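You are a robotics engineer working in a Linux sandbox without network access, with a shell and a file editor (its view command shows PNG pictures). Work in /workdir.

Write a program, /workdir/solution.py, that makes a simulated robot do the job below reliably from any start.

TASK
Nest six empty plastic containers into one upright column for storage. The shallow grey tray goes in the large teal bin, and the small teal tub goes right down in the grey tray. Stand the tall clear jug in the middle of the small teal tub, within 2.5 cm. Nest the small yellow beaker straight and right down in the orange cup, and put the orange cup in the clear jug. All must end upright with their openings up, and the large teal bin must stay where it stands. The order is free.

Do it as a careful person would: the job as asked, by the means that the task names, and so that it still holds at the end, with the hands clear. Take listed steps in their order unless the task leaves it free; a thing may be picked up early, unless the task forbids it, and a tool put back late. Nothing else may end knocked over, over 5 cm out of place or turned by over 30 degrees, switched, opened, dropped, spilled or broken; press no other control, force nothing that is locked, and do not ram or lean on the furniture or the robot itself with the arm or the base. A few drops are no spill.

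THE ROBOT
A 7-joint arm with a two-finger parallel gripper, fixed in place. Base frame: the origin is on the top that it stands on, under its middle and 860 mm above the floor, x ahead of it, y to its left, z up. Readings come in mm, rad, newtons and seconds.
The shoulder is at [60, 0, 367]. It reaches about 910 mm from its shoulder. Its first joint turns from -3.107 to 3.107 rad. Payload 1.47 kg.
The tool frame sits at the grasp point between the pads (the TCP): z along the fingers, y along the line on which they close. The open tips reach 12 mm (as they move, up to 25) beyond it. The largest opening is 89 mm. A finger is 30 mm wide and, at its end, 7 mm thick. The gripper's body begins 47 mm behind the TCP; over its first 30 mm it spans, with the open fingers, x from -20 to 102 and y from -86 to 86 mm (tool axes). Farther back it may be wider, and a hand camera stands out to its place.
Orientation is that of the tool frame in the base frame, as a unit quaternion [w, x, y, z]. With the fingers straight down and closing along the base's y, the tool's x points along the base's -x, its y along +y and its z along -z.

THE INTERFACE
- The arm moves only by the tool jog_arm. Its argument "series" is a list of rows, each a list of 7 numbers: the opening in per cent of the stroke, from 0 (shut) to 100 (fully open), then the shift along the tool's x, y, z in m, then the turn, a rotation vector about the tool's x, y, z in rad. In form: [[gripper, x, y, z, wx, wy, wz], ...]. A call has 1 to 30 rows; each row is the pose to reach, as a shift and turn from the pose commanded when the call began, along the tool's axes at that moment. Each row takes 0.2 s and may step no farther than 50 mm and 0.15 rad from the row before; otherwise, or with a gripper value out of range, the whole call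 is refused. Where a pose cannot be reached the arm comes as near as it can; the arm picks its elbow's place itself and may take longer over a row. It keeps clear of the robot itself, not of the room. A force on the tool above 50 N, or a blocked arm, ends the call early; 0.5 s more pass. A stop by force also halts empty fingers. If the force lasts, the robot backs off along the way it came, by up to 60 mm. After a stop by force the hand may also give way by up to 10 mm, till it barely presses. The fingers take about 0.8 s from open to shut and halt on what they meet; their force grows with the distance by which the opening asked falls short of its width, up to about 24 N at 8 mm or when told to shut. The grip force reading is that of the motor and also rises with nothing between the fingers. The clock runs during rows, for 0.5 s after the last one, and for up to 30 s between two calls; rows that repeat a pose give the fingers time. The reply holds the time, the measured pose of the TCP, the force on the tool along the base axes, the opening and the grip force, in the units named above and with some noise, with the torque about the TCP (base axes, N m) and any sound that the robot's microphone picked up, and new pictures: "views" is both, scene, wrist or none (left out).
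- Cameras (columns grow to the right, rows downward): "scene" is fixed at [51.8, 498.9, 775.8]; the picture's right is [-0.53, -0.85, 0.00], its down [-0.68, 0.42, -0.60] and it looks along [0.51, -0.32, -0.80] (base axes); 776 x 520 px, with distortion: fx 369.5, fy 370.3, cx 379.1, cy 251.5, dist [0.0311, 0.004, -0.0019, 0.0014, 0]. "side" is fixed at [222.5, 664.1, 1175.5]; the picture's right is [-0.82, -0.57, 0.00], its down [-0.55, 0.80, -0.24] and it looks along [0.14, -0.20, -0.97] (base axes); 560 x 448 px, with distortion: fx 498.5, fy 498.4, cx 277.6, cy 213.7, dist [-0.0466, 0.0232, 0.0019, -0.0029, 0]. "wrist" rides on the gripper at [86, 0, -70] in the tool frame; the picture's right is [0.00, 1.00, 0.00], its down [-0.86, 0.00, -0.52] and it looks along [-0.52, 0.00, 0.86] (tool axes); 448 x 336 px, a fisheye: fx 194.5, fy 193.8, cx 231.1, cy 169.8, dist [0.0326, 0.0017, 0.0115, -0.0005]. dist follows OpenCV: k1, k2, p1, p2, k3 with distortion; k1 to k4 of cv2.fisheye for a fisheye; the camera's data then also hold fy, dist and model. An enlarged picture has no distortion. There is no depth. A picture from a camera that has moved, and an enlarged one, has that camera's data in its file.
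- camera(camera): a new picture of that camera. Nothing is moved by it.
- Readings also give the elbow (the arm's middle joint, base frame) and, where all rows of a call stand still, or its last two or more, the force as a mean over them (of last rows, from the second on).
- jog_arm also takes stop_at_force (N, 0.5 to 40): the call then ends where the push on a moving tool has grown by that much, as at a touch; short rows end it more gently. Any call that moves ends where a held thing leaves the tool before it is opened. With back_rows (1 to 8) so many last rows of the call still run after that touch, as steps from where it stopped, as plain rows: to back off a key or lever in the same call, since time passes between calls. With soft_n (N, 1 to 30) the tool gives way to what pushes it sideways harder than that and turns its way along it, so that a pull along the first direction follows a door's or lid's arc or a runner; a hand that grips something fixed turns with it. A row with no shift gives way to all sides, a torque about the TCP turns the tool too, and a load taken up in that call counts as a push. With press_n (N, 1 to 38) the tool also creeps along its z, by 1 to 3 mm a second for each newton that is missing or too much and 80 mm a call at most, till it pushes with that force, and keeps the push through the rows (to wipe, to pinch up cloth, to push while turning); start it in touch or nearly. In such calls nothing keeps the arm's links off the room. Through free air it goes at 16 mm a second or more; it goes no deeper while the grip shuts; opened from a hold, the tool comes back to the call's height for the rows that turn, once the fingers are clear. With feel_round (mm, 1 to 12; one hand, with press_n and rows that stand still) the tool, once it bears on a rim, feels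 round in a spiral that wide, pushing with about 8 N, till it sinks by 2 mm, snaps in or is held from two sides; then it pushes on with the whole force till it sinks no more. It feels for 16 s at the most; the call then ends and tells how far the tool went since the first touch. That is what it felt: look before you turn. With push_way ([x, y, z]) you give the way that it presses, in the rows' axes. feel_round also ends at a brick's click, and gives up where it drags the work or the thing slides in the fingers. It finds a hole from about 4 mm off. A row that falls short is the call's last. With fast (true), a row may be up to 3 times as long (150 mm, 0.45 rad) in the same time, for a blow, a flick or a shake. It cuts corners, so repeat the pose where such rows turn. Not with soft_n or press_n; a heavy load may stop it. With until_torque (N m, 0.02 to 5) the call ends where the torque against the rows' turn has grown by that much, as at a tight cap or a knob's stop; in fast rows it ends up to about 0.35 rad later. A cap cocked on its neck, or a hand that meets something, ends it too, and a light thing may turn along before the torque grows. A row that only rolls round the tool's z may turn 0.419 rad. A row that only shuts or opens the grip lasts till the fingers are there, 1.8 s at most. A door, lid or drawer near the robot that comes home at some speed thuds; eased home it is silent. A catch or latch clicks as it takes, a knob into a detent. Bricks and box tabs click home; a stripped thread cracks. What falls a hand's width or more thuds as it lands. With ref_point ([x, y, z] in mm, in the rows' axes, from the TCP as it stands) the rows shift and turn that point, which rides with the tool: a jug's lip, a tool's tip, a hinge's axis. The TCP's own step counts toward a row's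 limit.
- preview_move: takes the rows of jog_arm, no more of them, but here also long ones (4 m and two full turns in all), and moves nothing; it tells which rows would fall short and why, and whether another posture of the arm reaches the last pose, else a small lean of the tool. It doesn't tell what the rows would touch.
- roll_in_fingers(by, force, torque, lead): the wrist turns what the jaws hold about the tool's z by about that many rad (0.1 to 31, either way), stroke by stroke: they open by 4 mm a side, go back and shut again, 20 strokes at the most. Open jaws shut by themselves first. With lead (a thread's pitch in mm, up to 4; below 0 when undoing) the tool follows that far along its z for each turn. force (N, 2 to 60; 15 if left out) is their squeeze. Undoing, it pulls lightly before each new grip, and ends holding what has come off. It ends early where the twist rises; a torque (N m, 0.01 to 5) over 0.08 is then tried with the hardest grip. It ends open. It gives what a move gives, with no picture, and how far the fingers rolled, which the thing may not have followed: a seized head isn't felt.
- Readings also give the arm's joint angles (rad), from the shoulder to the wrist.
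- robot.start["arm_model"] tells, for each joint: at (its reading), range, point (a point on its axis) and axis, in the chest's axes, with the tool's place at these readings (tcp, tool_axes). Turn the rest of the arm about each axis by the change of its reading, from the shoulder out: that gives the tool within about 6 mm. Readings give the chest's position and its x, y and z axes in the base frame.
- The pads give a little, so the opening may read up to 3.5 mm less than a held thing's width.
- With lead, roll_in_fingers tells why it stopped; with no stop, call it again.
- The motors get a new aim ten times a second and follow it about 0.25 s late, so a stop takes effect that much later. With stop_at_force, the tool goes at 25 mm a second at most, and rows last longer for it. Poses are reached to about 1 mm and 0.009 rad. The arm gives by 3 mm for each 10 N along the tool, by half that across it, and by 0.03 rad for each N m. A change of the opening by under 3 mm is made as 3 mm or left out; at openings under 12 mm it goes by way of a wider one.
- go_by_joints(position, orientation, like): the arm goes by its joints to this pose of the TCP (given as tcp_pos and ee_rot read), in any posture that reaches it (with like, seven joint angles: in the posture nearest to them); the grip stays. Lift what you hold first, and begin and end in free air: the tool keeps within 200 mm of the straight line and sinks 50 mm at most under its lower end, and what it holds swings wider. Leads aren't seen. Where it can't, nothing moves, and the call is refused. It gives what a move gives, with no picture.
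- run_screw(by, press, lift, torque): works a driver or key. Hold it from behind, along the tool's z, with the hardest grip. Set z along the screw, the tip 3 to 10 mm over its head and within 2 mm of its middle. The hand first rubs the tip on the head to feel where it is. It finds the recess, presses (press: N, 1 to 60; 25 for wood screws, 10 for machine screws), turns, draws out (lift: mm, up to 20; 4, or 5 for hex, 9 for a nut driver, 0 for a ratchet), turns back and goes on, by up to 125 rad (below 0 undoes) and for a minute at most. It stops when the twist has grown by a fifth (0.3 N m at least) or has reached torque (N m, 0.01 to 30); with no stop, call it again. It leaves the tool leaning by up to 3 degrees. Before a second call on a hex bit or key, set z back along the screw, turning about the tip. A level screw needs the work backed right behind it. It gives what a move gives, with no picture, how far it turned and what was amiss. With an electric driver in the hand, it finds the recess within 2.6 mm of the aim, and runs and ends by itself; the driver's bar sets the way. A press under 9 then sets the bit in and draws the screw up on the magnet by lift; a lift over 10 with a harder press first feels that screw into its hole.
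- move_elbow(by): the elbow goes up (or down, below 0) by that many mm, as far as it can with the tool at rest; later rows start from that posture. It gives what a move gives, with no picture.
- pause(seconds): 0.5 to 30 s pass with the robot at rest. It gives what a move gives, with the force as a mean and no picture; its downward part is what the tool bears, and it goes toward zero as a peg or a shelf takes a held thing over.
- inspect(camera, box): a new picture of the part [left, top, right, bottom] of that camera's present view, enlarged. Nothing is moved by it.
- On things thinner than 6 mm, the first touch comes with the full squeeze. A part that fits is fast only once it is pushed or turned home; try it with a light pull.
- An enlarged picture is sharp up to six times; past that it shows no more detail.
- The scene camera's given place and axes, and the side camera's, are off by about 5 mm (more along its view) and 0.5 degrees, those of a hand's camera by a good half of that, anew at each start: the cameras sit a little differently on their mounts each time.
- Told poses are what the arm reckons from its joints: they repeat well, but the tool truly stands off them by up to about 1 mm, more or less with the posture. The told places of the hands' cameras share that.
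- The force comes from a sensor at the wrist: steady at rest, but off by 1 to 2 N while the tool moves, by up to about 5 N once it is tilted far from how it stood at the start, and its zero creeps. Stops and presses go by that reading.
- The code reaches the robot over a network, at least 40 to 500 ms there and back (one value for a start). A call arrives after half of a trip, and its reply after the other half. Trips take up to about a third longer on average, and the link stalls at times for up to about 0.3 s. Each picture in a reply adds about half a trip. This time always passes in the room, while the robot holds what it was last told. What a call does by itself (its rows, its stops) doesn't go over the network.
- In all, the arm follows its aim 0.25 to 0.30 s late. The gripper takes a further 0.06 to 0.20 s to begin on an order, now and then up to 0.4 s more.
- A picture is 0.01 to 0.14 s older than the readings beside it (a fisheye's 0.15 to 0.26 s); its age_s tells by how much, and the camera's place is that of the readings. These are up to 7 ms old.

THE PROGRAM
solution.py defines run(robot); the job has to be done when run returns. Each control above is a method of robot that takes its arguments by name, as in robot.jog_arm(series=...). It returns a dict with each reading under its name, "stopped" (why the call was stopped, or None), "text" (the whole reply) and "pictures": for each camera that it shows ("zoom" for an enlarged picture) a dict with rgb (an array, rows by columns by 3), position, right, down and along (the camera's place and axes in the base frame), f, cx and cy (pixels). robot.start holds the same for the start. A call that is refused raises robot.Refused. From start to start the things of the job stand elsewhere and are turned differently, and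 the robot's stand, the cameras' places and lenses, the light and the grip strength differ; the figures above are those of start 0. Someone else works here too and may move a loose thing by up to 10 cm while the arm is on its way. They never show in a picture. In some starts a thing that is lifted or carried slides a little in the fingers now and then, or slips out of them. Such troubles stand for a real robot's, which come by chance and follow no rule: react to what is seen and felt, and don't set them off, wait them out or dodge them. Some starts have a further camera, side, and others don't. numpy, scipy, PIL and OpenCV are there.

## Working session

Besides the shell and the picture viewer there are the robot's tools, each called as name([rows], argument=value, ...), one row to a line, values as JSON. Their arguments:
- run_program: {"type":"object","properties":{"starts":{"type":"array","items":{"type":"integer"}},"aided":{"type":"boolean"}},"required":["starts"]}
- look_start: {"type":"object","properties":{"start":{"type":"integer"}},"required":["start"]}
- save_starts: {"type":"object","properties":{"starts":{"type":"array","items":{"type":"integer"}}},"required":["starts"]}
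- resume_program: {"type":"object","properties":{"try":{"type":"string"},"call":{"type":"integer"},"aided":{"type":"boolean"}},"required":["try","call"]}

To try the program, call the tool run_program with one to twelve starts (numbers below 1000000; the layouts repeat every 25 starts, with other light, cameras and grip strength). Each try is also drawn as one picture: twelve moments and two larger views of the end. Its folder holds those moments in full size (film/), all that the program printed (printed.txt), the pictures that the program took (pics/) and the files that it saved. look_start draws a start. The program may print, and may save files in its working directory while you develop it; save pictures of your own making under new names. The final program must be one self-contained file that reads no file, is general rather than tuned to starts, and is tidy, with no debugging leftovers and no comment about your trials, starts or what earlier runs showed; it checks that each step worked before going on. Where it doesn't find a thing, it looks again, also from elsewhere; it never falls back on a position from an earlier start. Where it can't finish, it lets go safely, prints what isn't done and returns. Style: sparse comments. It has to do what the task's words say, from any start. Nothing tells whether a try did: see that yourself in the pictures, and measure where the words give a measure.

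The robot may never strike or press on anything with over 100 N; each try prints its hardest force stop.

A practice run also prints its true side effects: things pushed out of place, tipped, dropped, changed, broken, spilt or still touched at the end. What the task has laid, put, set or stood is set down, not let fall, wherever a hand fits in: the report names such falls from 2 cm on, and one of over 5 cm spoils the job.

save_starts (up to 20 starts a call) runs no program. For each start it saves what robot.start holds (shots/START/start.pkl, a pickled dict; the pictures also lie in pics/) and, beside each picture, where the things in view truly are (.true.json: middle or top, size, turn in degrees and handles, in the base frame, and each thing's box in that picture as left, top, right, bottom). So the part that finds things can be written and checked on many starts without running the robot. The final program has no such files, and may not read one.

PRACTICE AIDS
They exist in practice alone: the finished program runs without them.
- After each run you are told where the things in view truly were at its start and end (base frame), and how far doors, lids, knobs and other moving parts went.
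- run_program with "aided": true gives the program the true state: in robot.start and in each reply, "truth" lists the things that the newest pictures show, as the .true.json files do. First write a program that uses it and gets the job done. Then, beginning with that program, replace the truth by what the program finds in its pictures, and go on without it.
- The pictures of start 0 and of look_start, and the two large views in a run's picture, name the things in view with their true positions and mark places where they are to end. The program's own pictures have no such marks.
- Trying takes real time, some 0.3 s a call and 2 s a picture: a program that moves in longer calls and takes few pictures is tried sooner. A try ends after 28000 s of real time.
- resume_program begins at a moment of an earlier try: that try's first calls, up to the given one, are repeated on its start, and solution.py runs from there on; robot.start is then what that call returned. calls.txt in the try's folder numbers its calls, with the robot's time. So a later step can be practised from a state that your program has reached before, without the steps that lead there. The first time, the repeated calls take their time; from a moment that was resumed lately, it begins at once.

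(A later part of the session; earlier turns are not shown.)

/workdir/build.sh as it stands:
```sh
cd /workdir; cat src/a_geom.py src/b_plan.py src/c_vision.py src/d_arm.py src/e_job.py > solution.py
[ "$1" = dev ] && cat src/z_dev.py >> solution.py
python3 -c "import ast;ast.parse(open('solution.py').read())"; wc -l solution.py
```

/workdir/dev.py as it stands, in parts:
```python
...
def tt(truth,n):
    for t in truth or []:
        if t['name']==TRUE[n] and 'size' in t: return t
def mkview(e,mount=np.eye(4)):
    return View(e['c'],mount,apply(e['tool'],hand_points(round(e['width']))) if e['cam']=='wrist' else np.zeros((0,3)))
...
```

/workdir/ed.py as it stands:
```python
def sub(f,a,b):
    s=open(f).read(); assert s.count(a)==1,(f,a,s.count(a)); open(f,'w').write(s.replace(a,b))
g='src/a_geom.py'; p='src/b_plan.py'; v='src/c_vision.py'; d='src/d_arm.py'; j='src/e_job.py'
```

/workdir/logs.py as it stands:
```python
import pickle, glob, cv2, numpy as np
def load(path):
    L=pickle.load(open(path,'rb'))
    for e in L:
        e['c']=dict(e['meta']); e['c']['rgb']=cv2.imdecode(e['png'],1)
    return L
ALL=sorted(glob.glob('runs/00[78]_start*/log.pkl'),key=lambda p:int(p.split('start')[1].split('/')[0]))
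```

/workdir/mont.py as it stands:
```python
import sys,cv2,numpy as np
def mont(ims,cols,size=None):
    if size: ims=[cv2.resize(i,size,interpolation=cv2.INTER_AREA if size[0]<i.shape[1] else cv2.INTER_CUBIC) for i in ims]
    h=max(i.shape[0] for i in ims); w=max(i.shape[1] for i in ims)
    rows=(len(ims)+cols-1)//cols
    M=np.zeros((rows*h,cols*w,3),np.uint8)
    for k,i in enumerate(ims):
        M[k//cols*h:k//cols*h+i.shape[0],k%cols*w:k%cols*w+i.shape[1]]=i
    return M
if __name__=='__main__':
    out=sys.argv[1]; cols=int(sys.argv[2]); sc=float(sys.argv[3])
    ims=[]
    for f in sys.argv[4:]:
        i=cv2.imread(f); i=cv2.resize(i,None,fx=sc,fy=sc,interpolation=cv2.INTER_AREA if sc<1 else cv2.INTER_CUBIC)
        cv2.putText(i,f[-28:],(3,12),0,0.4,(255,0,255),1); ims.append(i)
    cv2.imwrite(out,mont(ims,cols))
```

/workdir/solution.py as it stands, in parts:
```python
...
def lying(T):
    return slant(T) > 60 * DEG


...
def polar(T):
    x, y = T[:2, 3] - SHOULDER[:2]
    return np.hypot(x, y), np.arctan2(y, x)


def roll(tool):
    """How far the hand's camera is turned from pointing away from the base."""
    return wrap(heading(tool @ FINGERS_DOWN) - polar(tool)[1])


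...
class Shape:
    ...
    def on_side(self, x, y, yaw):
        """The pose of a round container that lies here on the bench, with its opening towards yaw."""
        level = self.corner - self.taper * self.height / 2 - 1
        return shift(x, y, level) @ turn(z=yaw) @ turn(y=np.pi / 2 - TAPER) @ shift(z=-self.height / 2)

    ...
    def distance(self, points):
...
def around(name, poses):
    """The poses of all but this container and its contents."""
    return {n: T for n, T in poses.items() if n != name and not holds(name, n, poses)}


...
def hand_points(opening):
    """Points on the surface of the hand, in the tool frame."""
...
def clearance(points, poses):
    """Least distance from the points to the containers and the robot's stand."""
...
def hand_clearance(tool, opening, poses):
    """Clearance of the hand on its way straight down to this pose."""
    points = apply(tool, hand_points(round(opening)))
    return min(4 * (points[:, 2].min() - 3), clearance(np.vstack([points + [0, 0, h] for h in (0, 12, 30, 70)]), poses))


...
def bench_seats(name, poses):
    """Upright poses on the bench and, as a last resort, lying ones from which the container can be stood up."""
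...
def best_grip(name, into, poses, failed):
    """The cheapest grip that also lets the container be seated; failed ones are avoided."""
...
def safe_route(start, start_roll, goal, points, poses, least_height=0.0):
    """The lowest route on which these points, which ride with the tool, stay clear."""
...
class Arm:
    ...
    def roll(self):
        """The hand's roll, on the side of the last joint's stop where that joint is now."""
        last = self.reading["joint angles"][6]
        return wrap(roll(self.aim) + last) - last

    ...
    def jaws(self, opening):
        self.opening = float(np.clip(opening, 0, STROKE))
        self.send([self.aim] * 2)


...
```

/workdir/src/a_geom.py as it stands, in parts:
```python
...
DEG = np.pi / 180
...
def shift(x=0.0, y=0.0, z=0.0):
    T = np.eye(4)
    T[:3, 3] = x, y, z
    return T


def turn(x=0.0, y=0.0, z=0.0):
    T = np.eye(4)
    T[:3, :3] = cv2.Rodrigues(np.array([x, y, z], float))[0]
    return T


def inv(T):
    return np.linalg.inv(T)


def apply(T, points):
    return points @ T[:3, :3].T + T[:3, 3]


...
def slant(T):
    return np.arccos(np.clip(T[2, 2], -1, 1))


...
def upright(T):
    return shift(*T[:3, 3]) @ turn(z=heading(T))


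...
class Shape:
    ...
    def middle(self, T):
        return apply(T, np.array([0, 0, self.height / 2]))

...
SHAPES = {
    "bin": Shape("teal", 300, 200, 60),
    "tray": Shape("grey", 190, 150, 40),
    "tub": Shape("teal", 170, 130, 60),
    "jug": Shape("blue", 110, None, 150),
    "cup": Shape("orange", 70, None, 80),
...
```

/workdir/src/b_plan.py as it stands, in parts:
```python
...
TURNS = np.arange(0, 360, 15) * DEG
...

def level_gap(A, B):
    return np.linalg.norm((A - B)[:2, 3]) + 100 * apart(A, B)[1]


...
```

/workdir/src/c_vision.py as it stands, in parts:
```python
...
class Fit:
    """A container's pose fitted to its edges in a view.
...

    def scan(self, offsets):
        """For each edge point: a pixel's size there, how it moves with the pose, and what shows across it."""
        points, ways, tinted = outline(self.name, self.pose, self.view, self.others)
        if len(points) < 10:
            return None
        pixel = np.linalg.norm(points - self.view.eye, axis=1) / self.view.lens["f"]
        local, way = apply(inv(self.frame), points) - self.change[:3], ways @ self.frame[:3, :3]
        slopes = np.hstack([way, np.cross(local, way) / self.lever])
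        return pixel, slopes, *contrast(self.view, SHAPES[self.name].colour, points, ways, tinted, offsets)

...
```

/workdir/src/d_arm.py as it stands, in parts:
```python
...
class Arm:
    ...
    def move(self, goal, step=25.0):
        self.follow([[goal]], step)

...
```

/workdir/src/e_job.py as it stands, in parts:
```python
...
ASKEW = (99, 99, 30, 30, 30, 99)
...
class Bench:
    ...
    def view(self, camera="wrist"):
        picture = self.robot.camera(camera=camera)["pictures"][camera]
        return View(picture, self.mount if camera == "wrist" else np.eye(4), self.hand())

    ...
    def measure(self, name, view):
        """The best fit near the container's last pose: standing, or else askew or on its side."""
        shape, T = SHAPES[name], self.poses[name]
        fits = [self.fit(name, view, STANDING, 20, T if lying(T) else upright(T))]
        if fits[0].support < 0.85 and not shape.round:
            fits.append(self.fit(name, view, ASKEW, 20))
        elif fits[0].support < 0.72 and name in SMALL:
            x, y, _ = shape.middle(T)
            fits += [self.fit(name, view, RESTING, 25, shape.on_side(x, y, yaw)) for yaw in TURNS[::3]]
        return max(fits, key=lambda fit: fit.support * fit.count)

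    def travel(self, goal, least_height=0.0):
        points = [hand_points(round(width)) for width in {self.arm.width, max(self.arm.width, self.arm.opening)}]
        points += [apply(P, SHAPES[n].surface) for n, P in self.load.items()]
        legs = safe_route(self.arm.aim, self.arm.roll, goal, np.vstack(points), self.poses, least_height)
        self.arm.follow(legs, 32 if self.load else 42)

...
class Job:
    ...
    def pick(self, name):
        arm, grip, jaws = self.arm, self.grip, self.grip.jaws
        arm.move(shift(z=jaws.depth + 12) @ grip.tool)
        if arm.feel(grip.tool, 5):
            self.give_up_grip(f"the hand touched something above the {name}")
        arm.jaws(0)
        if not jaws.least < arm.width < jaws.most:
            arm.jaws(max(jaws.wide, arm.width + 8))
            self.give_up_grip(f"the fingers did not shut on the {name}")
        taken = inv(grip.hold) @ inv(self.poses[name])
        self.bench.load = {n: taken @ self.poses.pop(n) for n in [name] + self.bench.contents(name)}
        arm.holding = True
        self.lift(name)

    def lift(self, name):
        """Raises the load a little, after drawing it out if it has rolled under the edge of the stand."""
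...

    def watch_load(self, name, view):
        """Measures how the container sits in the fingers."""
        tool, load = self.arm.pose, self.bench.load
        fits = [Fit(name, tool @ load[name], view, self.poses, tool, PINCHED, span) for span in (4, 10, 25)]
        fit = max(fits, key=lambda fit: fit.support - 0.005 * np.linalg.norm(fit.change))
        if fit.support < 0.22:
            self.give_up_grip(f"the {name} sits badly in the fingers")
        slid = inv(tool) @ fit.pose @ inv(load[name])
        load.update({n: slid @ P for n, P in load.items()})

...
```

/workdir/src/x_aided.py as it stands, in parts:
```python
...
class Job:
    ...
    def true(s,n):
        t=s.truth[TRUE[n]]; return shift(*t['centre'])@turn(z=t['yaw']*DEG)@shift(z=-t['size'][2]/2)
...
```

View /workdir/v/a.png

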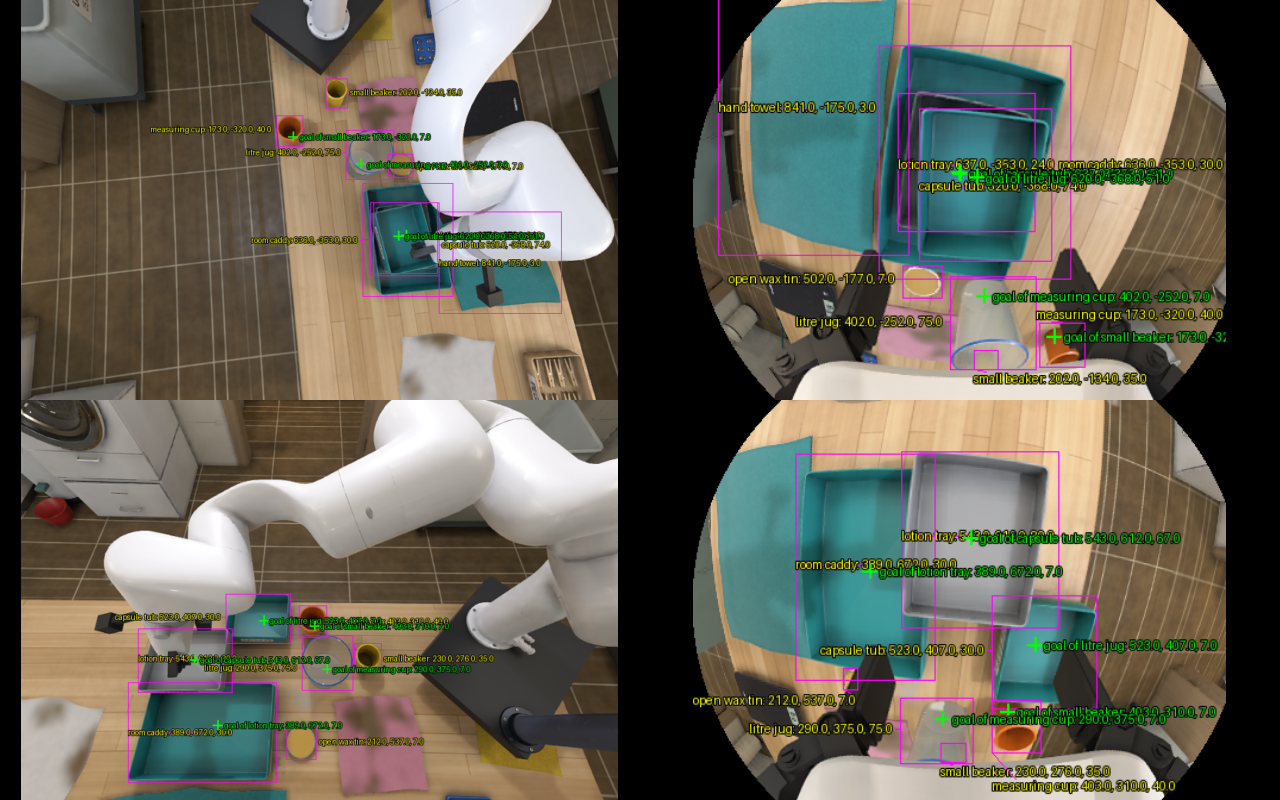

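```bash
cd /workdir && cat dev.py | head -60; for d in runs/025_start*; do echo == $d; sed -n '/DROPPED/,$p' $d/say.txt | grep -m1 DROPPED; n=$(grep -m1 DROPPED $d/say.txt | awk '{print $3}'); sed -n '/DROPPED/,$p' $d/say.txt | grep "look $n" | awk '{print $3,$6,$7,$(NF-9),$(NF-8),$(NF-7),$(NF-6),$(NF-5),$(NF-4),$(NF-3),$(NF-2),$(NF-1),$NF}' | head -8; done
```

```text
from logs import *
import json, glob, time, sys
from mont import mont
for f in ('a_geom','b_plan','c_vision'):
    try: exec(compile(open(f'src/{f}.py').read(),f,'exec'))
    except FileNotFoundError: pass
TRUE={'bin':'room caddy','tray':'lotion tray','tub':'capsule tub','jug':'litre jug','cup':'measuring cup','beaker':'small beaker'}
def tp(truth,n):
    for t in truth or []:
        if t['name']==TRUE[n] and 'size' in t: return shift(*t['centre'])@turn(z=t['yaw']*DEG)@shift(z=-t['size'][2]/2)
def tt(truth,n):
    for t in truth or []:
        if t['name']==TRUE[n] and 'size' in t: return t
def mkview(e,mount=np.eye(4)):
    return View(e['c'],mount,apply(e['tool'],hand_points(round(e['width']))) if e['cam']=='wrist' else np.zeros((0,3)))
def draw(view,name,T,others={},im=None,sc=1):
    if im is None: im=cv2.resize(np.ascontiguousarray(view.lens['rgb'][...,::-1]),None,fx=sc,fy=sc,interpolation=cv2.INTER_CUBIC)
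    p,w,t=outline(name,T,view,others)
    if len(p):
      for q,kk in zip((view.project(p)+.5)*sc-.5,t): cv2.circle(im,(int(round(q[0])),int(round(q[1]))),1,(0,0,255) if kk else (255,0,255),-1)
    return im
def rest(name): return [99,99,.01,.01,.01,.01 if SHAPES[name].round else 99]

def startview(st,k):
    w,x,y,z=st['ee_rot']; T=shift(*st['tcp_pos']); T[:3,:3]=Rotation.from_quat([x,y,z,w]).as_matrix()
    return View(st['pictures'][k],np.eye(4),apply(T,hand_points(89)))
def wrist_distance(T): return posture(T)[0]
== runs/025_start230
 130 DROPPED tub 26 32 [371.0, 612.1, 162.3]
#25 s0.99 n390 674.6 39.2] y-137 t0.0 TRUE [421.0, 675.0, 38.0] y-137 t0
== runs/025_start231
  78 DROPPED tray 13 31 [787.8, 35.6, 135.7]
#19 s0.02 n382 83. 17.9] y130 t0.0 TRUE [903.0, 27.0, 52.0] y97 t20
#19 s0.02 n381 83.1 17.3] y130 t1.1 TRUE [903.0, 27.0, 52.0] y97 t20
#24 s0.32 n364 36.6 22.8] y99 t0.0 TRUE [903.0, 27.0, 52.0] y97 t20
#24 s0.57 n368 32. 34.3] y98 t5.2 TRUE [903.0, 27.0, 52.0] y97 t20
#25 s0.31 n345 36.5 20.9] y87 t0.0 TRUE [903.0, 27.0, 52.0] y97 t20
#25 s0.40 n351 37.8 33.7] y89 t7.4 TRUE [903.0, 27.0, 52.0] y97 t20
#26 s0.25 n396 510.7 16.5] y90 t0.0 TRUE [903.0, 27.0, 52.0] y97 t20
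#26 s0.29 n396 510.4 24.8] y91 t6.5 TRUE [903.0, 27.0, 52.0] y97 t20
== runs/025_start232
 118 DROPPED tub 7 24 [487.8, -511.2, 163.8]
#24 s0.30 n390 -479.5 30.3] y20 t0.0 TRUE [439.0, -489.0, 30.0] y20 t0
#24 s0.21 n389 -478.3 57.7] y16 t18.1 TRUE [439.0, -489.0, 30.0] y20 t0
#29 s0.93 n390 -489.5 30.4] y20 t0.0 TRUE [439.0, -489.0, 30.0] y20 t0
#35 s0.93 n390 -489.3 30.2] y20 t0.0 TRUE [439.0, -489.0, 30.0] y20 t0
#39 s0.99 n390 -356.1 38.7] y-44 t0.0 TRUE [640.0, -356.0, 38.0] y-45 t0
== runs/025_start233
 132 DROPPED tray 4 21 [605.0, 550.5, 135.6]
#33 s0.97 n396 620. 21.5] y45 t0.0 TRUE [698.0, 618.0, 20.0] y44 t0
#34 s0.97 n367 619.8 20.2] y45 t0.0 TRUE [698.0, 618.0, 20.0] y44 t0
#39 s0.97 n367 619.5 20.3] y45 t0.0 TRUE [698.0, 618.0, 20.0] y44 t0
#43 s0.98 n396 634. 24.7] y53 t0.0 TRUE [418.0, 633.0, 24.0] y53 t0
#44 s0.98 n396 634.2 24.9] y53 t0.0 TRUE [418.0, 633.0, 24.0] y53 t0
#49 s0.98 n396 634.6 25.4] y53 t0.0 TRUE [418.0, 633.0, 24.0] y53 t0
#53 s0.98 n396 634.5 25.1] y53 t0.0 TRUE [418.0, 633.0, 24.0] y53 t0
== runs/025_start234
 120 DROPPED tray 16 22 [651.9, 191.9, 132.5]
#29 s0.89 n396 201.6 25.9] y174 t0.0 TRUE [746.0, 200.0, 24.0] y-6 t0
#33 s0.89 n396 201.3 25.7] y174 t0.0 TRUE [746.0, 200.0, 24.0] y-6 t0
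== runs/025_start235
  79 DROPPED tray 16 24 [713.3, 133.1, 137.2]
#19 s0.20 n396 180.2 24.8] y-172 t0.0 TRUE [826.0, 182.0, 24.0] y-172 t0
#19 s0.26 n396 180.2 24.7] y-172 t1.0 TRUE [826.0, 182.0, 24.0] y-172 t0
#24 s0.97 n396 182.1 24.6] y-172 t0.0 TRUE [826.0, 182.0, 24.0] y-172 t0
#28 s0.97 n396 181.8 24.7] y-172 t0.0 TRUE [826.0, 182.0, 24.0] y-172 t0
== runs/025_start236
 116 DROPPED tub 15 22 [593.5, -396.3, 164.3]
#24 s0.35 n359 -367.8 41.4] y142 t0.0 TRUE [620.0, -368.0, 74.0] y-38 t0
#24 s0.67 n365 -368. 48.5] y142 t3.4 TRUE [620.0, -368.0, 74.0] y-38 t0
#25 s0.46 n367 -365.6 53.3] y142 t0.0 TRUE [620.0, -368.0, 74.0] y-38 t0
#25 s0.63 n371 58. ] y142 t2.9 TRUE [620.0, -368.0, 74.0] y-38 t0
#30 s0.20 n357 -321.8 37.2] y141 t0.0 TRUE [620.0, -368.0, 74.0] y-38 t0
#30 s0.04 n261 -319.5 35.5] y140 t9.7 TRUE [620.0, -368.0, 74.0] y-38 t0
#31 s0.46 n366 -365.3 35.1] y142 t0.0 TRUE [620.0, -368.0, 74.0] y-38 t0
#31 s0.59 n365 -365.7 36.2] y142 t4.4 TRUE [620.0, -368.0, 74.0] y-38 t0
== runs/025_start237
 159 DROPPED tub 12 18 [678.2, 84.9, 140.0]
#38 s0.17 n385 170.7 48.9] y-180 t0.0 TRUE [672.0, 30.0, 30.0] y-180 t0
#38 s0.14 n347 170.4 50.9] y-179 t5.8 TRUE [672.0, 30.0, 30.0] y-180 t0
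#43 s0.98 n390 29.1 30.5] y-179 t0.0 TRUE [672.0, 30.0, 30.0] y-180 t0
#49 s0.98 n390 29.2 30.6] y-179 t0.0 TRUE [672.0, 30.0, 30.0] y-180 t0
#53 s0.99 n390 198.2 38.8] y180 t0.0 TRUE [701.0, 199.0, 38.0] y179 t0
== runs/025_start238
  72 DROPPED tray 7 26 [794.3, -19.7, 136.5]
#19 s0.18 n359 -29.9 20.5] y45 t0.0 TRUE [911.0, -48.0, 20.0] y-135 t0
#19 s0.12 n359 -32. 20.9] y39 t19.6 TRUE [911.0, -48.0, 20.0] y-135 t0
#24 s0.93 n396 -47.7 20.9] y45 t0.0 TRUE [911.0, -48.0, 20.0] y-135 t0
#29 s0.92 n396 -47.4 20.6] y45 t0.0 TRUE [911.0, -48.0, 20.0] y-135 t0
#34 s0.98 n396 202.4 25.1] y-0 t0.0 TRUE [701.0, 202.0, 24.0] y180 t0
#35 s0.98 n396 202.5 25.2] y-0 t0.0 TRUE [701.0, 202.0, 24.0] y180 t0
== runs/025_start239
  77 DROPPED tray 18 22 [608.8, 173.1, 116.0]
#19 s0.99 n396 195.1 24.6] y179 t0.0 TRUE [698.0, 197.0, 24.0] y-1 t0
#23 s0.99 n396 195.2 24.5] y179 t0.0 TRUE [698.0, 197.0, 24.0] y-1 t0
== runs/025_start240
  72 DROPPED tray 12 23 [358.3, 635.2, 137.6]
#19 s0.02 n384 25. ] y46 t0.0 TRUE [543.0, 612.0, 80.0] y-134 t0
#19 s0.02 n304 7. ] y45 t4.1 TRUE [543.0, 612.0, 80.0] y-134 t0
#24 s0.34 n378 635.7 30.1] y46 t0.0 TRUE [543.0, 612.0, 80.0] y-134 t0
#24 s0.35 n378 636.8 27.3] y45 t3.2 TRUE [543.0, 612.0, 80.0] y-134 t0
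#25 s0.36 n381 632.7 29.7] y46 t0.0 TRUE [543.0, 612.0, 80.0] y-134 t0
#25 s0.44 n381 633.9 26.6] y45 t3.4 TRUE [543.0, 612.0, 80.0] y-134 t0
#26 s0.34 n381 633. 28.2] y46 t0.0 TRUE [543.0, 612.0, 80.0] y-134 t0
#26 s0.34 n379 25. ] y45 t2.2 TRUE [543.0, 612.0, 80.0] y-134 t0
== runs/025_start241
  76 DROPPED tray 4 29 [517.5, -581.1, 138.7]
#20 s0.98 n396 -650.8 20.1] y47 t0.0 TRUE [567.0, -651.0, 20.0] y-133 t0
#25 s0.98 n396 -650.7 20.5] y47 t0.0 TRUE [567.0, -651.0, 20.0] y-133 t0
#29 s0.96 n396 -365.6 24.9] y143 t0.0 TRUE [634.0, -366.0, 24.0] y-37 t0
#30 s0.95 n396 -365.3 25.1] y143 t0.0 TRUE [634.0, -366.0, 24.0] y-37 t0
```

```bash
cd /workdir && cat > t_askew.py <<'EOF'
from dev import *
np.set_printoptions(precision=0,suppress=True)
cases=[]
for run,name in [('025_start231','tray'),('025_start236','tub'),('025_start240','tray'),('024_start216','beaker')]+[tuple(a.split(':')) for a in sys.argv[2:]]:
    L=load(f'runs/{run}/log.pkl'); t=None
    for i,e in enumerate(L):
        t=tt(e['truth'],name) or t
        if e['tag']=='look '+name or (name=='beaker' and e['tag']=='look cup'):
            if t and (t['tilt']>5 or t['centre'][2]>SHAPES[name].height/2+12):
                T=e['poses'][name]
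                if np.hypot(*(T[:2,3]-t['centre'][:2]))<70: cases.append((run,i,name,e,t))
def fit(name,view,slack,span,T,poses):
    shape=SHAPES[name]; slack=(*slack[:5],0.05) if shape.round else slack
    return Fit(name,T,view,{n:P for n,P in poses.items() if n!=name},T@shift(z=shape.height),slack,span)
STANDING=(99,99,15,.05,.05,99); ASKEW=(99,99,30,30,30,99)
def m0(name,view,poses):
    T=poses[name]
    return max([fit(name,view,STANDING,20,upright(T),poses),fit(name,view,ASKEW,20,T,poses)],key=lambda f:f.support*f.count)
def raised(name,view,T,z):
    sight=view.eye-apply(T,np.array([0,0,SHAPES[name].height]))
    return shift(*sight*(z-T[2,3])/sight[2])@T
def m1(name,view,poses):
    T=poses[name]
    fits=[fit(name,view,ASKEW,20,raised(name,view,T,z),poses) for z in (T[2,3],20,40,60)]
    for k in range(2):
        fits.append(fit(name,view,ASKEW,12,max(fits,key=lambda f:f.support*f.count).pose,poses))
    return max(fits,key=lambda f:f.support*f.count)
def m2(name,view,poses):
    T=poses[name]
    starts=[raised(name,view,upright(T),z) for z in (20,40,60)]
    h=shift(z=SHAPES[name].height)
    starts+=[raised(name,view,upright(T),30 if name!='beaker' else 60)@h@turn(0.35*np.cos(a),0.35*np.sin(a))@inv(h) for a in TURNS[::6]]
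    fits=[fit(name,view,ASKEW,20,S,poses) for S in [T]+starts]
    for k in range(2):
        fits.append(fit(name,view,ASKEW,8,max(fits,key=lambda f:f.support*f.count).pose,poses))
    return max(fits,key=lambda f:f.support*f.count)
if __name__=='__main__':
  for run,i,name,e,t in cases:
    v=mkview(e,e['mount']); out=[]
    for m in sys.argv[1].split(','):
        t0=time.time(); f=globals()[m](name,v,e['poses'])
        out.append('s%.2f n%3d d%s t%2.0f %.1fs'%(f.support,f.count,SHAPES[name].middle(f.pose)-t['centre'],slant(f.pose)/DEG,time.time()-t0))
    print(run[4:],i,name,'t%d'%t['tilt'],SHAPES[name].middle(e['poses'][name])-t['centre'],' | '.join(out))
EOF
python3 t_askew.py m0,m1,m2
```

```text
start231 24 tray t20 [ -3.   3. -32.] s0.57 n368 d[ -2.   5. -18.] t 5 0.5s | s0.94 n329 d[-0.  1.  1.] t20 1.5s | s0.86 n365 d[-0.  2. -0.] t20 2.6s
start231 25 tray t20 [ -6.  27. -32.] s0.40 n351 d[  9.  11. -18.] t 7 0.5s | s0.79 n365 d[-1.  4.  2.] t19 1.5s | s0.50 n365 d[ -3.   7. -20.] t14 2.5s
start231 31 tray t20 [ -3.   3. -32.] s0.54 n361 d[ -2.   6. -17.] t 4 0.5s | s0.94 n329 d[-0.  1.  1.] t20 1.7s | s0.94 n329 d[-0.  1.  1.] t20 2.8s
start231 33 tray t20 [ -6.  27. -32.] s0.40 n347 d[  9.  11. -20.] t 7 0.5s | s0.77 n365 d[-1.  3.  1.] t19 1.7s | s0.50 n365 d[ -3.   7. -19.] t14 2.7s
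start231 38 tray t20 [ -3.   3. -32.] s0.59 n369 d[ -2.   5. -17.] t 5 0.5s | s0.93 n329 d[-1.  2.  1.] t20 1.5s | s0.87 n365 d[-0.  2.  0.] t20 2.5s
start231 39 tray t20 [  0.  27. -32.] s0.43 n350 d[ 10.  10. -19.] t 8 0.5s | s0.55 n329 d[  7.   4. -12.] t14 1.4s | s0.41 n372 d[ -5.  13. -25.] t14 2.6s
start231 40 tray t20 [  0. -21. -32.] s0.95 n325 d[-0.  1.  0.] t21 0.5s | s0.96 n325 d[-0.  1.  0.] t21 1.5s | s0.96 n325 d[-0.  1.  0.] t21 2.7s
start231 41 tray t20 [-0.  1.  0.] s0.95 n329 d[-0.  1.  0.] t21 0.6s | s0.96 n329 d[-0.  1. -0.] t21 1.7s | s0.96 n329 d[-0.  1. -0.] t21 3.1s
start231 46 tray t20 [-0.  1.  0.] s0.93 n329 d[-0.  1.  1.] t21 0.6s | s0.94 n329 d[-0.  1.  1.] t21 1.3s | s0.94 n329 d[-0.  2.  1.] t20 2.6s
start231 50 tray t20 [-0.  1.  1.] s0.94 n329 d[-1.  1.  0.] t21 0.5s | s0.95 n329 d[-1.  1.  0.] t21 1.5s | s0.95 n329 d[-1.  1.  0.] t21 2.9s
start231 55 tray t20 [-1.  1.  0.] s0.94 n329 d[-0.  1.  1.] t21 0.6s | s0.94 n329 d[-0.  1.  1.] t21 1.7s | s0.94 n329 d[-0.  1.  1.] t21 2.4s
start236 24 tub t0 [ 18.  16. -35.] s0.67 n365 d[  8.   0. -25.] t 3 0.5s | s0.98 n390 d[ 1.  1. -0.] t 1 1.4s | s0.98 n390 d[1. 1. 0.] t 1 2.4s
start236 25 tub t0 [  8.   0. -25.] s0.63 n371 d[  6.   2. -16.] t 3 0.5s | s0.96 n390 d[1. 1. 0.] t 1 1.4s | s0.97 n390 d[1. 1. 0.] t 0 2.4s
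start236 30 tub t0 [-50.  41. -44.] s0.20 n357 d[-39.  46. -37.] t 0 0.4s | s0.47 n387 d[-38.  34.  -9.] t 2 1.3s | s0.47 n387 d[-38.  34.  -9.] t 2 2.3s
start236 31 tub t0 [  1.   2. -44.] s0.59 n365 d[ 16.   2. -38.] t 4 0.4s | s0.98 n390 d[1. 1. 0.] t 0 1.4s | s0.98 n390 d[1. 1. 0.] t 1 2.4s
start236 37 tub t0 [-20.   8. -44.] s0.38 n350 d[-16.  30. -32.] t 2 0.4s | s0.39 n384 d[-27.  -1.  -1.] t 1 1.3s | s0.39 n384 d[-27.  -1.  -1.] t 1 2.1s
start236 39 tub t0 [  4.   5. -44.] s0.61 n361 d[ 14.   1. -36.] t 4 0.4s | s0.97 n390 d[1. 1. 0.] t 1 1.3s | s0.97 n390 d[1. 1. 0.] t 1 2.4s
start236 44 tub t0 [-14. -19. -44.] s0.62 n367 d[  5. -12. -40.] t 4 0.4s | s0.97 n390 d[1. 1. 1.] t 0 1.4s | s0.97 n390 d[1. 1. 1.] t 0 2.4s
start240 24 tray t0 [  3.   9. -60.] s0.35 n378 d[  2.  25. -53.] t 3 0.5s | s0.98 n378 d[-1.  1.  1.] t 0 1.6s | s0.98 n378 d[-1.  1.  1.] t 0 2.6s
start240 25 tray t0 [ 21.  27. -60.] s0.44 n381 d[  0.  22. -53.] t 3 0.5s | s0.67 n339 d[ -1.  10. -23.] t 3 1.5s | s0.76 n323 d[  9.   0. -20.] t 2 2.5s
start240 26 tray t0 [ -9.  30. -60.] s0.34 n379 d[  7.  22. -55.] t 2 0.5s | s0.97 n368 d[-0.  1.  0.] t 0 1.6s | s0.97 n368 d[-0.  1.  0.] t 0 2.8s
start240 31 tray t0 [ 15.   9. -60.] s0.47 n335 d[ 18.   3. -43.] t 3 0.5s | s0.96 n369 d[-0.  1.  0.] t 1 1.6s | s0.96 n369 d[-0.  1.  0.] t 1 2.5s
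start240 32 tray t0 [ 21. -18. -60.] s0.06 n380 d[ 15.  -8. -55.] t 0 0.5s | s0.45 n396 d[27. -3.  8.] t 1 1.6s | s0.45 n396 d[27. -3.  8.] t 1 2.6s
start240 33 tray t0 [ 36.  30. -60.] s0.51 n269 d[ 33.   5. -73.] t 9 0.4s | s0.52 n300 d[ 28.   5. -60.] t 8 1.2s | s0.52 n300 d[ 28.   5. -60.] t 8 2.0s
start240 38 tray t0 [  0.  21. -60.] s0.47 n379 d[  5.  22. -52.] t 3 0.4s | s0.97 n367 d[0. 0. 1.] t 0 1.3s | s0.97 n367 d[0. 0. 1.] t 0 2.4s
start240 39 tray t0 [-27.  18. -60.] s0.32 n387 d[-25. -16. -32.] t 0 0.4s | s0.39 n396 d[-29.   0.   2.] t 1 1.4s | s0.39 n396 d[-29.   0.   2.] t 1 2.4s
start240 40 tray t0 [ 21.  33. -60.] s0.35 n340 d[  3.  32. -68.] t 0 0.5s | s0.36 n383 d[  1.  20. -42.] t 4 1.5s | s0.73 n332 d[ 10.   1. -20.] t 2 2.4s
start216 29 beaker t42 [-11.   5. -60.] s0.21 n150 d[ -8.  -2. -33.] t 0 0.1s | s0.18 n147 d[ -0.   6. -37.] t27 0.4s | s0.35 n165 d[ 8. 19. 28.] t50 0.9s
start216 34 beaker t42 [ -4.   6. -60.] s0.11 n150 d[-21.  14. -54.] t 0 0.1s | s0.29 n166 d[ -4.  18. -28.] t34 0.5s | s0.31 n175 d[  2.  15. -14.] t37 0.9s
start216 36 beaker t42 [ 20.   9. -60.] s0.62 n178 d[ 1. -1. -0.] t43 0.2s | s0.97 n176 d[ 1. -1.  1.] t42 0.5s | s0.97 n176 d[ 1. -1.  1.] t42 0.8s
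start216 41 beaker t42 [ -4.   6. -60.] s0.27 n 65 d[ -5.  -1. -57.] t 0 0.1s | s0.27 n164 d[ -4.  18. -28.] t34 0.4s | s0.65 n 95 d[ -0. -18.  42.] t69 0.7s
start216 42 beaker t42 [ 20.   9. -60.] s0.57 n179 d[ 1. -1. -1.] t44 0.1s | s0.97 n177 d[ 1. -1.  1.] t42 0.4s | s0.97 n176 d[ 1. -1.  1.] t42 0.7s
start216 48 beaker t42 [-10.   3. -60.] s0.21 n150 d[ -9.  -2. -34.] t 0 0.1s | s0.29 n175 d[ -2.  17. -25.] t36 0.4s | s0.30 n175 d[  0.  16. -19.] t37 0.7s
start216 50 beaker t42 [-34.  -0. -60.] s0.30 n120 d[ -9.   5. -68.] t 0 0.1s | s0.31 n125 d[ -4.  11. -69.] t20 0.4s | s0.35 n115 d[ -5.  13. -71.] t21 0.7s
start216 51 beaker t42 [ -9.   4. -59.] s0.21 n150 d[ -9.  -3. -28.] t 0 0.1s | s0.28 n160 d[ -4.  17. -29.] t33 0.4s | s0.30 n176 d[-10. -14. -14.] t40 0.7s
```

```bash
cd /workdir && cat t_stand.py; ls shots | wc -l
```

```text
import pickle, json, glob, time, sys, numpy as np
from solution import *
TRUE={'bin':'room caddy','tray':'lotion tray','tub':'capsule tub','jug':'litre jug','cup':'measuring cup','beaker':'small beaker'}
rng=np.random.default_rng(1); R={}
for s in range(25):
    T={}
    for f in glob.glob(f'shots/{s}/pics/*.true.json'):
        for t in json.load(open(f))['things']: T[t['name']]=t
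    P0={n:shift(*T[m]['centre'][:2])@turn(z=T[m]['yaw']*DEG) for n,m in TRUE.items()}
    out='%2d'%s; t0=time.time()
    for name in ('beaker','beaker','beaker','cup'):
        while True:
            poses=dict(P0)
            a=rng.uniform(-np.pi,np.pi); xy=P0[name][:2,3]+rng.uniform(30,90)*np.array([np.cos(a),np.sin(a)])
            poses[name]=SHAPES[name].on_side(*xy,rng.uniform(-np.pi,np.pi))
            if name=='cup': poses['beaker']=poses['cup']@shift(z=4)
            if clearance(apply(poses[name],SHAPES[name].surface),around(name,poses))>0 and not any(holds(n,name,{n:P,name:shift(*xy)}) for n,P in around(name,poses).items()): break
        gap=clearance(apply(poses[name],SHAPES[name].surface),around(name,poses)); res=None
        for k in range(3):
            try: g=best_grip(name,bench_seats(name,poses),poses,[])
            except NoWay:
                res='none%d'%k
                G=list(lying_grips(name,poses[name]))
                out+=' | %s NONE%d gap%.0f r%.0f az%.0f clear%d reach%d'%(name[0],k,gap,polar(poses[name])[0],wrap(np.arctan2(poses[name][1,2],poses[name][0,2])-polar(poses[name])[1])/DEG,sum(hand_clearance(g.tool,g.jaws.wide,poses)>.3 for g in G),sum(strain(g.tool)<1e9 for g in G)); break
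            if not lying(g.seat): res='ok%d'%k; break
            poses[name]=g.seat
            if name=='cup': poses['beaker']=poses['cup']@shift(z=4)
        R[res]=R.get(res,0)+1
        if res is None: out+=' | LOOP'
    if len(out)>3: print(out,'%.1fs'%(time.time()-t0))
print(R)
40
```

```bash
cd /workdir && sh build.sh && cat > t_stand2.py <<'EOF'
import pickle, json, glob, time, sys, numpy as np
from solution import *
TRUE={'bin':'room caddy','tray':'lotion tray','tub':'capsule tub','jug':'litre jug','cup':'measuring cup','beaker':'small beaker'}
rng=np.random.default_rng(int(sys.argv[1])); R={}; name='beaker'; S=SHAPES[name]
def chain(poses):
    poses=dict(poses); costs=[]
    for k in range(3):
        into=bench_seats(name,poses)
        try: g=best_grip(name,into,poses,[])
        except NoWay: return 'none%d'%k,costs
        others=around(name,poses)
        costs.append(round(min(hand_clearance(g.tool,g.jaws.wide,others),99)))
        pts=np.vstack([hand_points(60),apply(inv(g.hold),S.surface)]); start=shift(z=25)@g.tool
        if clearance(apply(poses[name],S.surface),{})>=10:
            try: safe_route(start,roll(start),shift(z=25)@g.seat@g.hold,pts,others)
            except NoWay: return 'route%d'%k,costs
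        if not lying(g.seat): return 'ok%d'%k,costs
        poses[name]=g.seat
    return 'loop',costs
for s in range(25):
    T={}
    for f in glob.glob(f'shots/{s}/pics/*.true.json'):
        for t in json.load(open(f))['things']: T[t['name']]=t
    P0={n:shift(*T[m]['centre'][:2])@turn(z=T[m]['yaw']*DEG) for n,m in TRUE.items()}
    others=around(name,P0)
    for rep in range(3):
        while True:
            a=rng.uniform(-np.pi,np.pi); way=np.array([np.cos(a),np.sin(a)]); yaw=a+np.pi/2*rng.choice([-1,1])+rng.normal()*0.6; last=None
            for d in np.arange(0,rng.uniform(30,220),3):
                P=S.on_side(*(P0[name][:2,3]+d*way),yaw); pts=apply(P,S.surface)
                if clearance(pts,others)<0.5: break
                last=P
            if last is not None: break
        poses=dict(P0,beaker=last); pts=apply(last,S.surface)
        gaps={n:SHAPES[n].distance(apply(inv(Q),pts)).min() for n,Q in others.items()}; gaps['plate']=clearance(pts,{})
        near=min(gaps,key=gaps.get); res,c=chain(poses); key=(near if gaps[near]<10 else 'free',res); R[key]=R.get(key,0)+1
        if res[:2]!='ok' or min(c)<4: print(s,res,c,{n:round(g) for n,g in gaps.items() if g<50},'r%.0f'%polar(last)[0],flush=True)
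for k in sorted(R): print(k,R[k])
EOF
(python3 t_stand2.py 1 > v/s1.txt & python3 t_stand2.py 2 > v/s2.txt; wait); cat v/s1.txt v/s2.txt
```

```text
1330 solution.py
0 ok0 [0] {'cup': 32} r413
1 route0 [5] {'jug': 1, 'cup': 29} r318
2 none0 [] {'jug': 1} r355
3 route0 [19] {'jug': 1} r305
4 none0 [] {'jug': 44, 'cup': 1} r359
5 route0 [10] {'jug': 6, 'cup': 50} r340
5 route0 [13] {'jug': 1} r336
6 route0 [6] {'plate': 21} r113
6 route0 [15] {'jug': 2} r203
11 route0 [24] {'jug': 2} r315
13 route0 [9] {'jug': 3} r288
16 route0 [13] {'jug': 1} r315
17 ok1 [31, 0] {'cup': 3} r344
18 none0 [] {'jug': 2, 'cup': 13} r284
19 route0 [5] {'jug': 2} r219
('cup', 'none0') 1
('cup', 'ok0') 2
('cup', 'ok1') 4
('free', 'ok0') 31
('free', 'ok1') 11
('free', 'route0') 1
('jug', 'none0') 2
('jug', 'route0') 9
('plate', 'ok0') 2
('plate', 'ok1') 12
2 none0 [] {'jug': 35, 'cup': 1} r355
5 route0 [9] {'jug': 3} r342
6 route0 [2] {'jug': 2, 'cup': 7} r240
8 ok0 [2] {'plate': 1} r179
9 route0 [23] {'jug': 3} r312
10 none0 [] {'plate': 1} r168
10 route0 [13] {'jug': 1} r263
11 route0 [1] {'jug': 1} r350
12 route0 [16] {'jug': 3} r367
14 route0 [10] {'jug': 3} r267
15 route0 [9] {'jug': 2} r374
17 route0 [13] {'jug': 1} r400
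17 route0 [11] {'jug': 1} r375
18 none0 [] {'jug': 33, 'cup': 3} r303
19 route0 [1] {'jug': 25} r256
('cup', 'none0') 2
('cup', 'ok0') 1
('cup', 'ok1') 9
('free', 'ok0') 20
('free', 'ok1') 15
('free', 'route0') 1
('jug', 'route0') 10
('plate', 'none0') 1
('plate', 'ok0') 2
('plate', 'ok1') 14
```

```bash
cd /workdir && python3 - <<'EOF'
from ed import *
sub(p,'''def level_gap(A, B):''','''def way_out(tool, points, poses):
    """The nearest pose, level with this one, from which points that ride with the tool can go straight up."""
    placed = apply(tool, points)

    def cost(move):
        across = clearance(np.vstack([placed + share * move for share in (0.3, 0.6)]), poses)
        up = clearance(np.vstack([placed + move + [0, 0, h] for h in (0, 25, 50, 80)]), poses)
        return np.linalg.norm(move) / 10 + max(0, 12 - up) + 3 * max(0, -across)

    moves = [np.array([d * np.cos(a), d * np.sin(a), 4]) for d, a in product(range(0, 81, 8), TURNS[::2])]
    return shift(*min(moves, key=cost)) @ tool


def level_gap(A, B):''')
s=open(j).read()
a=s.index("        self.lift(name)\n"); b=s.index("    def watch_load")
s=s[:a]+'''        if lying(arm.aim @ self.bench.load[name]):
            arm.move(way_out(arm.aim, self.bench.riding(), self.poses), 12)
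        arm.move(shift(z=25) @ arm.aim, 12)

'''+s[b:]
open(j,'w').write(s)
sub(j,'''    def travel(self, goal, least_height=0.0):
        points = [hand_points(round(width)) for width in {self.arm.width, max(self.arm.width, self.arm.opening)}]
        points += [apply(P, SHAPES[n].surface) for n, P in self.load.items()]
        legs = safe_route(self.arm.aim, self.arm.roll, goal, np.vstack(points), self.poses, least_height)
''','''    def riding(self):
        """Points on the hand and its load, in the tool frame."""
        points = [hand_points(round(width)) for width in {self.arm.width, max(self.arm.width, self.arm.opening)}]
        return np.vstack(points + [apply(P, SHAPES[n].surface) for n, P in self.load.items()])

    def travel(self, goal, least_height=0.0):
        legs = safe_route(self.arm.aim, self.arm.roll, goal, self.riding(), self.poses, least_height)
''')
sub(j,'''        if fits[0].support < 0.85 and not shape.round:
            fits.append(self.fit(name, view, ASKEW, 20))
''','''        if fits[0].support < 0.85 and not shape.round:
            sight = view.eye - shape.middle(T)
            fits += [self.fit(name, view, ASKEW, 20, shift(*sight * (z - T[2, 3]) / sight[2]) @ T)
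                     for z in (T[2, 3], 20, 40, 60)]
            for _ in range(2):
                fits.append(self.fit(name, view, ASKEW, 12, max(fits, key=Fit.merit).pose))
''')
sub(j,"        return max(fits, key=lambda fit: fit.support * fit.count)","        return max(fits, key=Fit.merit)")
sub(j,"standing, or else askew or on its side.","standing, or else askew on other rims or on its side.")
sub(v,'''    def scan(self, offsets):''','''    def merit(self):
        return self.support ** 2 * self.count

    def scan(self, offsets):''')
s=open('t_stand2.py').read()
s=s.replace("start=shift(z=25)@g.tool\n        if clearance(apply(poses[name],S.surface),{})>=10:","start=shift(z=25)@way_out(g.tool,pts,others)\n        if 1:")
open('t_stand2.py','w').write(s)
EOF
sh build.sh; (python3 t_stand2.py 1 > v/s1.txt & python3 t_stand2.py 2 > v/s2.txt; wait); cat v/s1.txt v/s2.txt
```

```text
1346 solution.py
0 ok0 [0] {'cup': 32} r413
2 none0 [] {'jug': 1} r355
4 none0 [] {'jug': 44, 'cup': 1} r359
6 route0 [6] {'plate': 21} r113
6 route0 [15] {'jug': 2} r203
11 route0 [24] {'jug': 2} r315
13 route0 [9] {'jug': 3} r288
16 route0 [13] {'jug': 1} r315
17 ok1 [31, 0] {'cup': 3} r344
18 none0 [] {'jug': 2, 'cup': 13} r284
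('cup', 'none0') 1
('cup', 'ok0') 2
('cup', 'ok1') 4
('free', 'ok0') 31
('free', 'ok1') 11
('free', 'route0') 1
('jug', 'none0') 2
('jug', 'ok0') 1
('jug', 'ok1') 4
('jug', 'route0') 4
('plate', 'ok0') 2
('plate', 'ok1') 12
2 none0 [] {'jug': 35, 'cup': 1} r355
6 route0 [2] {'jug': 2, 'cup': 7} r240
8 ok0 [2] {'plate': 1} r179
9 route0 [23] {'jug': 3} r312
10 route0 [26] {'cup': 1} r286
10 none0 [] {'plate': 1} r168
10 route0 [13] {'jug': 1} r263
11 ok0 [1] {'jug': 1} r350
18 route0 [9] {'jug': 36, 'cup': 1} r304
18 none0 [] {'jug': 33, 'cup': 3} r303
19 route0 [1] {'jug': 25} r256
('cup', 'none0') 2
('cup', 'ok1') 8
('cup', 'route0') 2
('free', 'ok0') 20
('free', 'ok1') 15
('free', 'route0') 1
('jug', 'ok0') 3
('jug', 'ok1') 4
('jug', 'route0') 3
('plate', 'none0') 1
('plate', 'ok0') 2
('plate', 'ok1') 14
```

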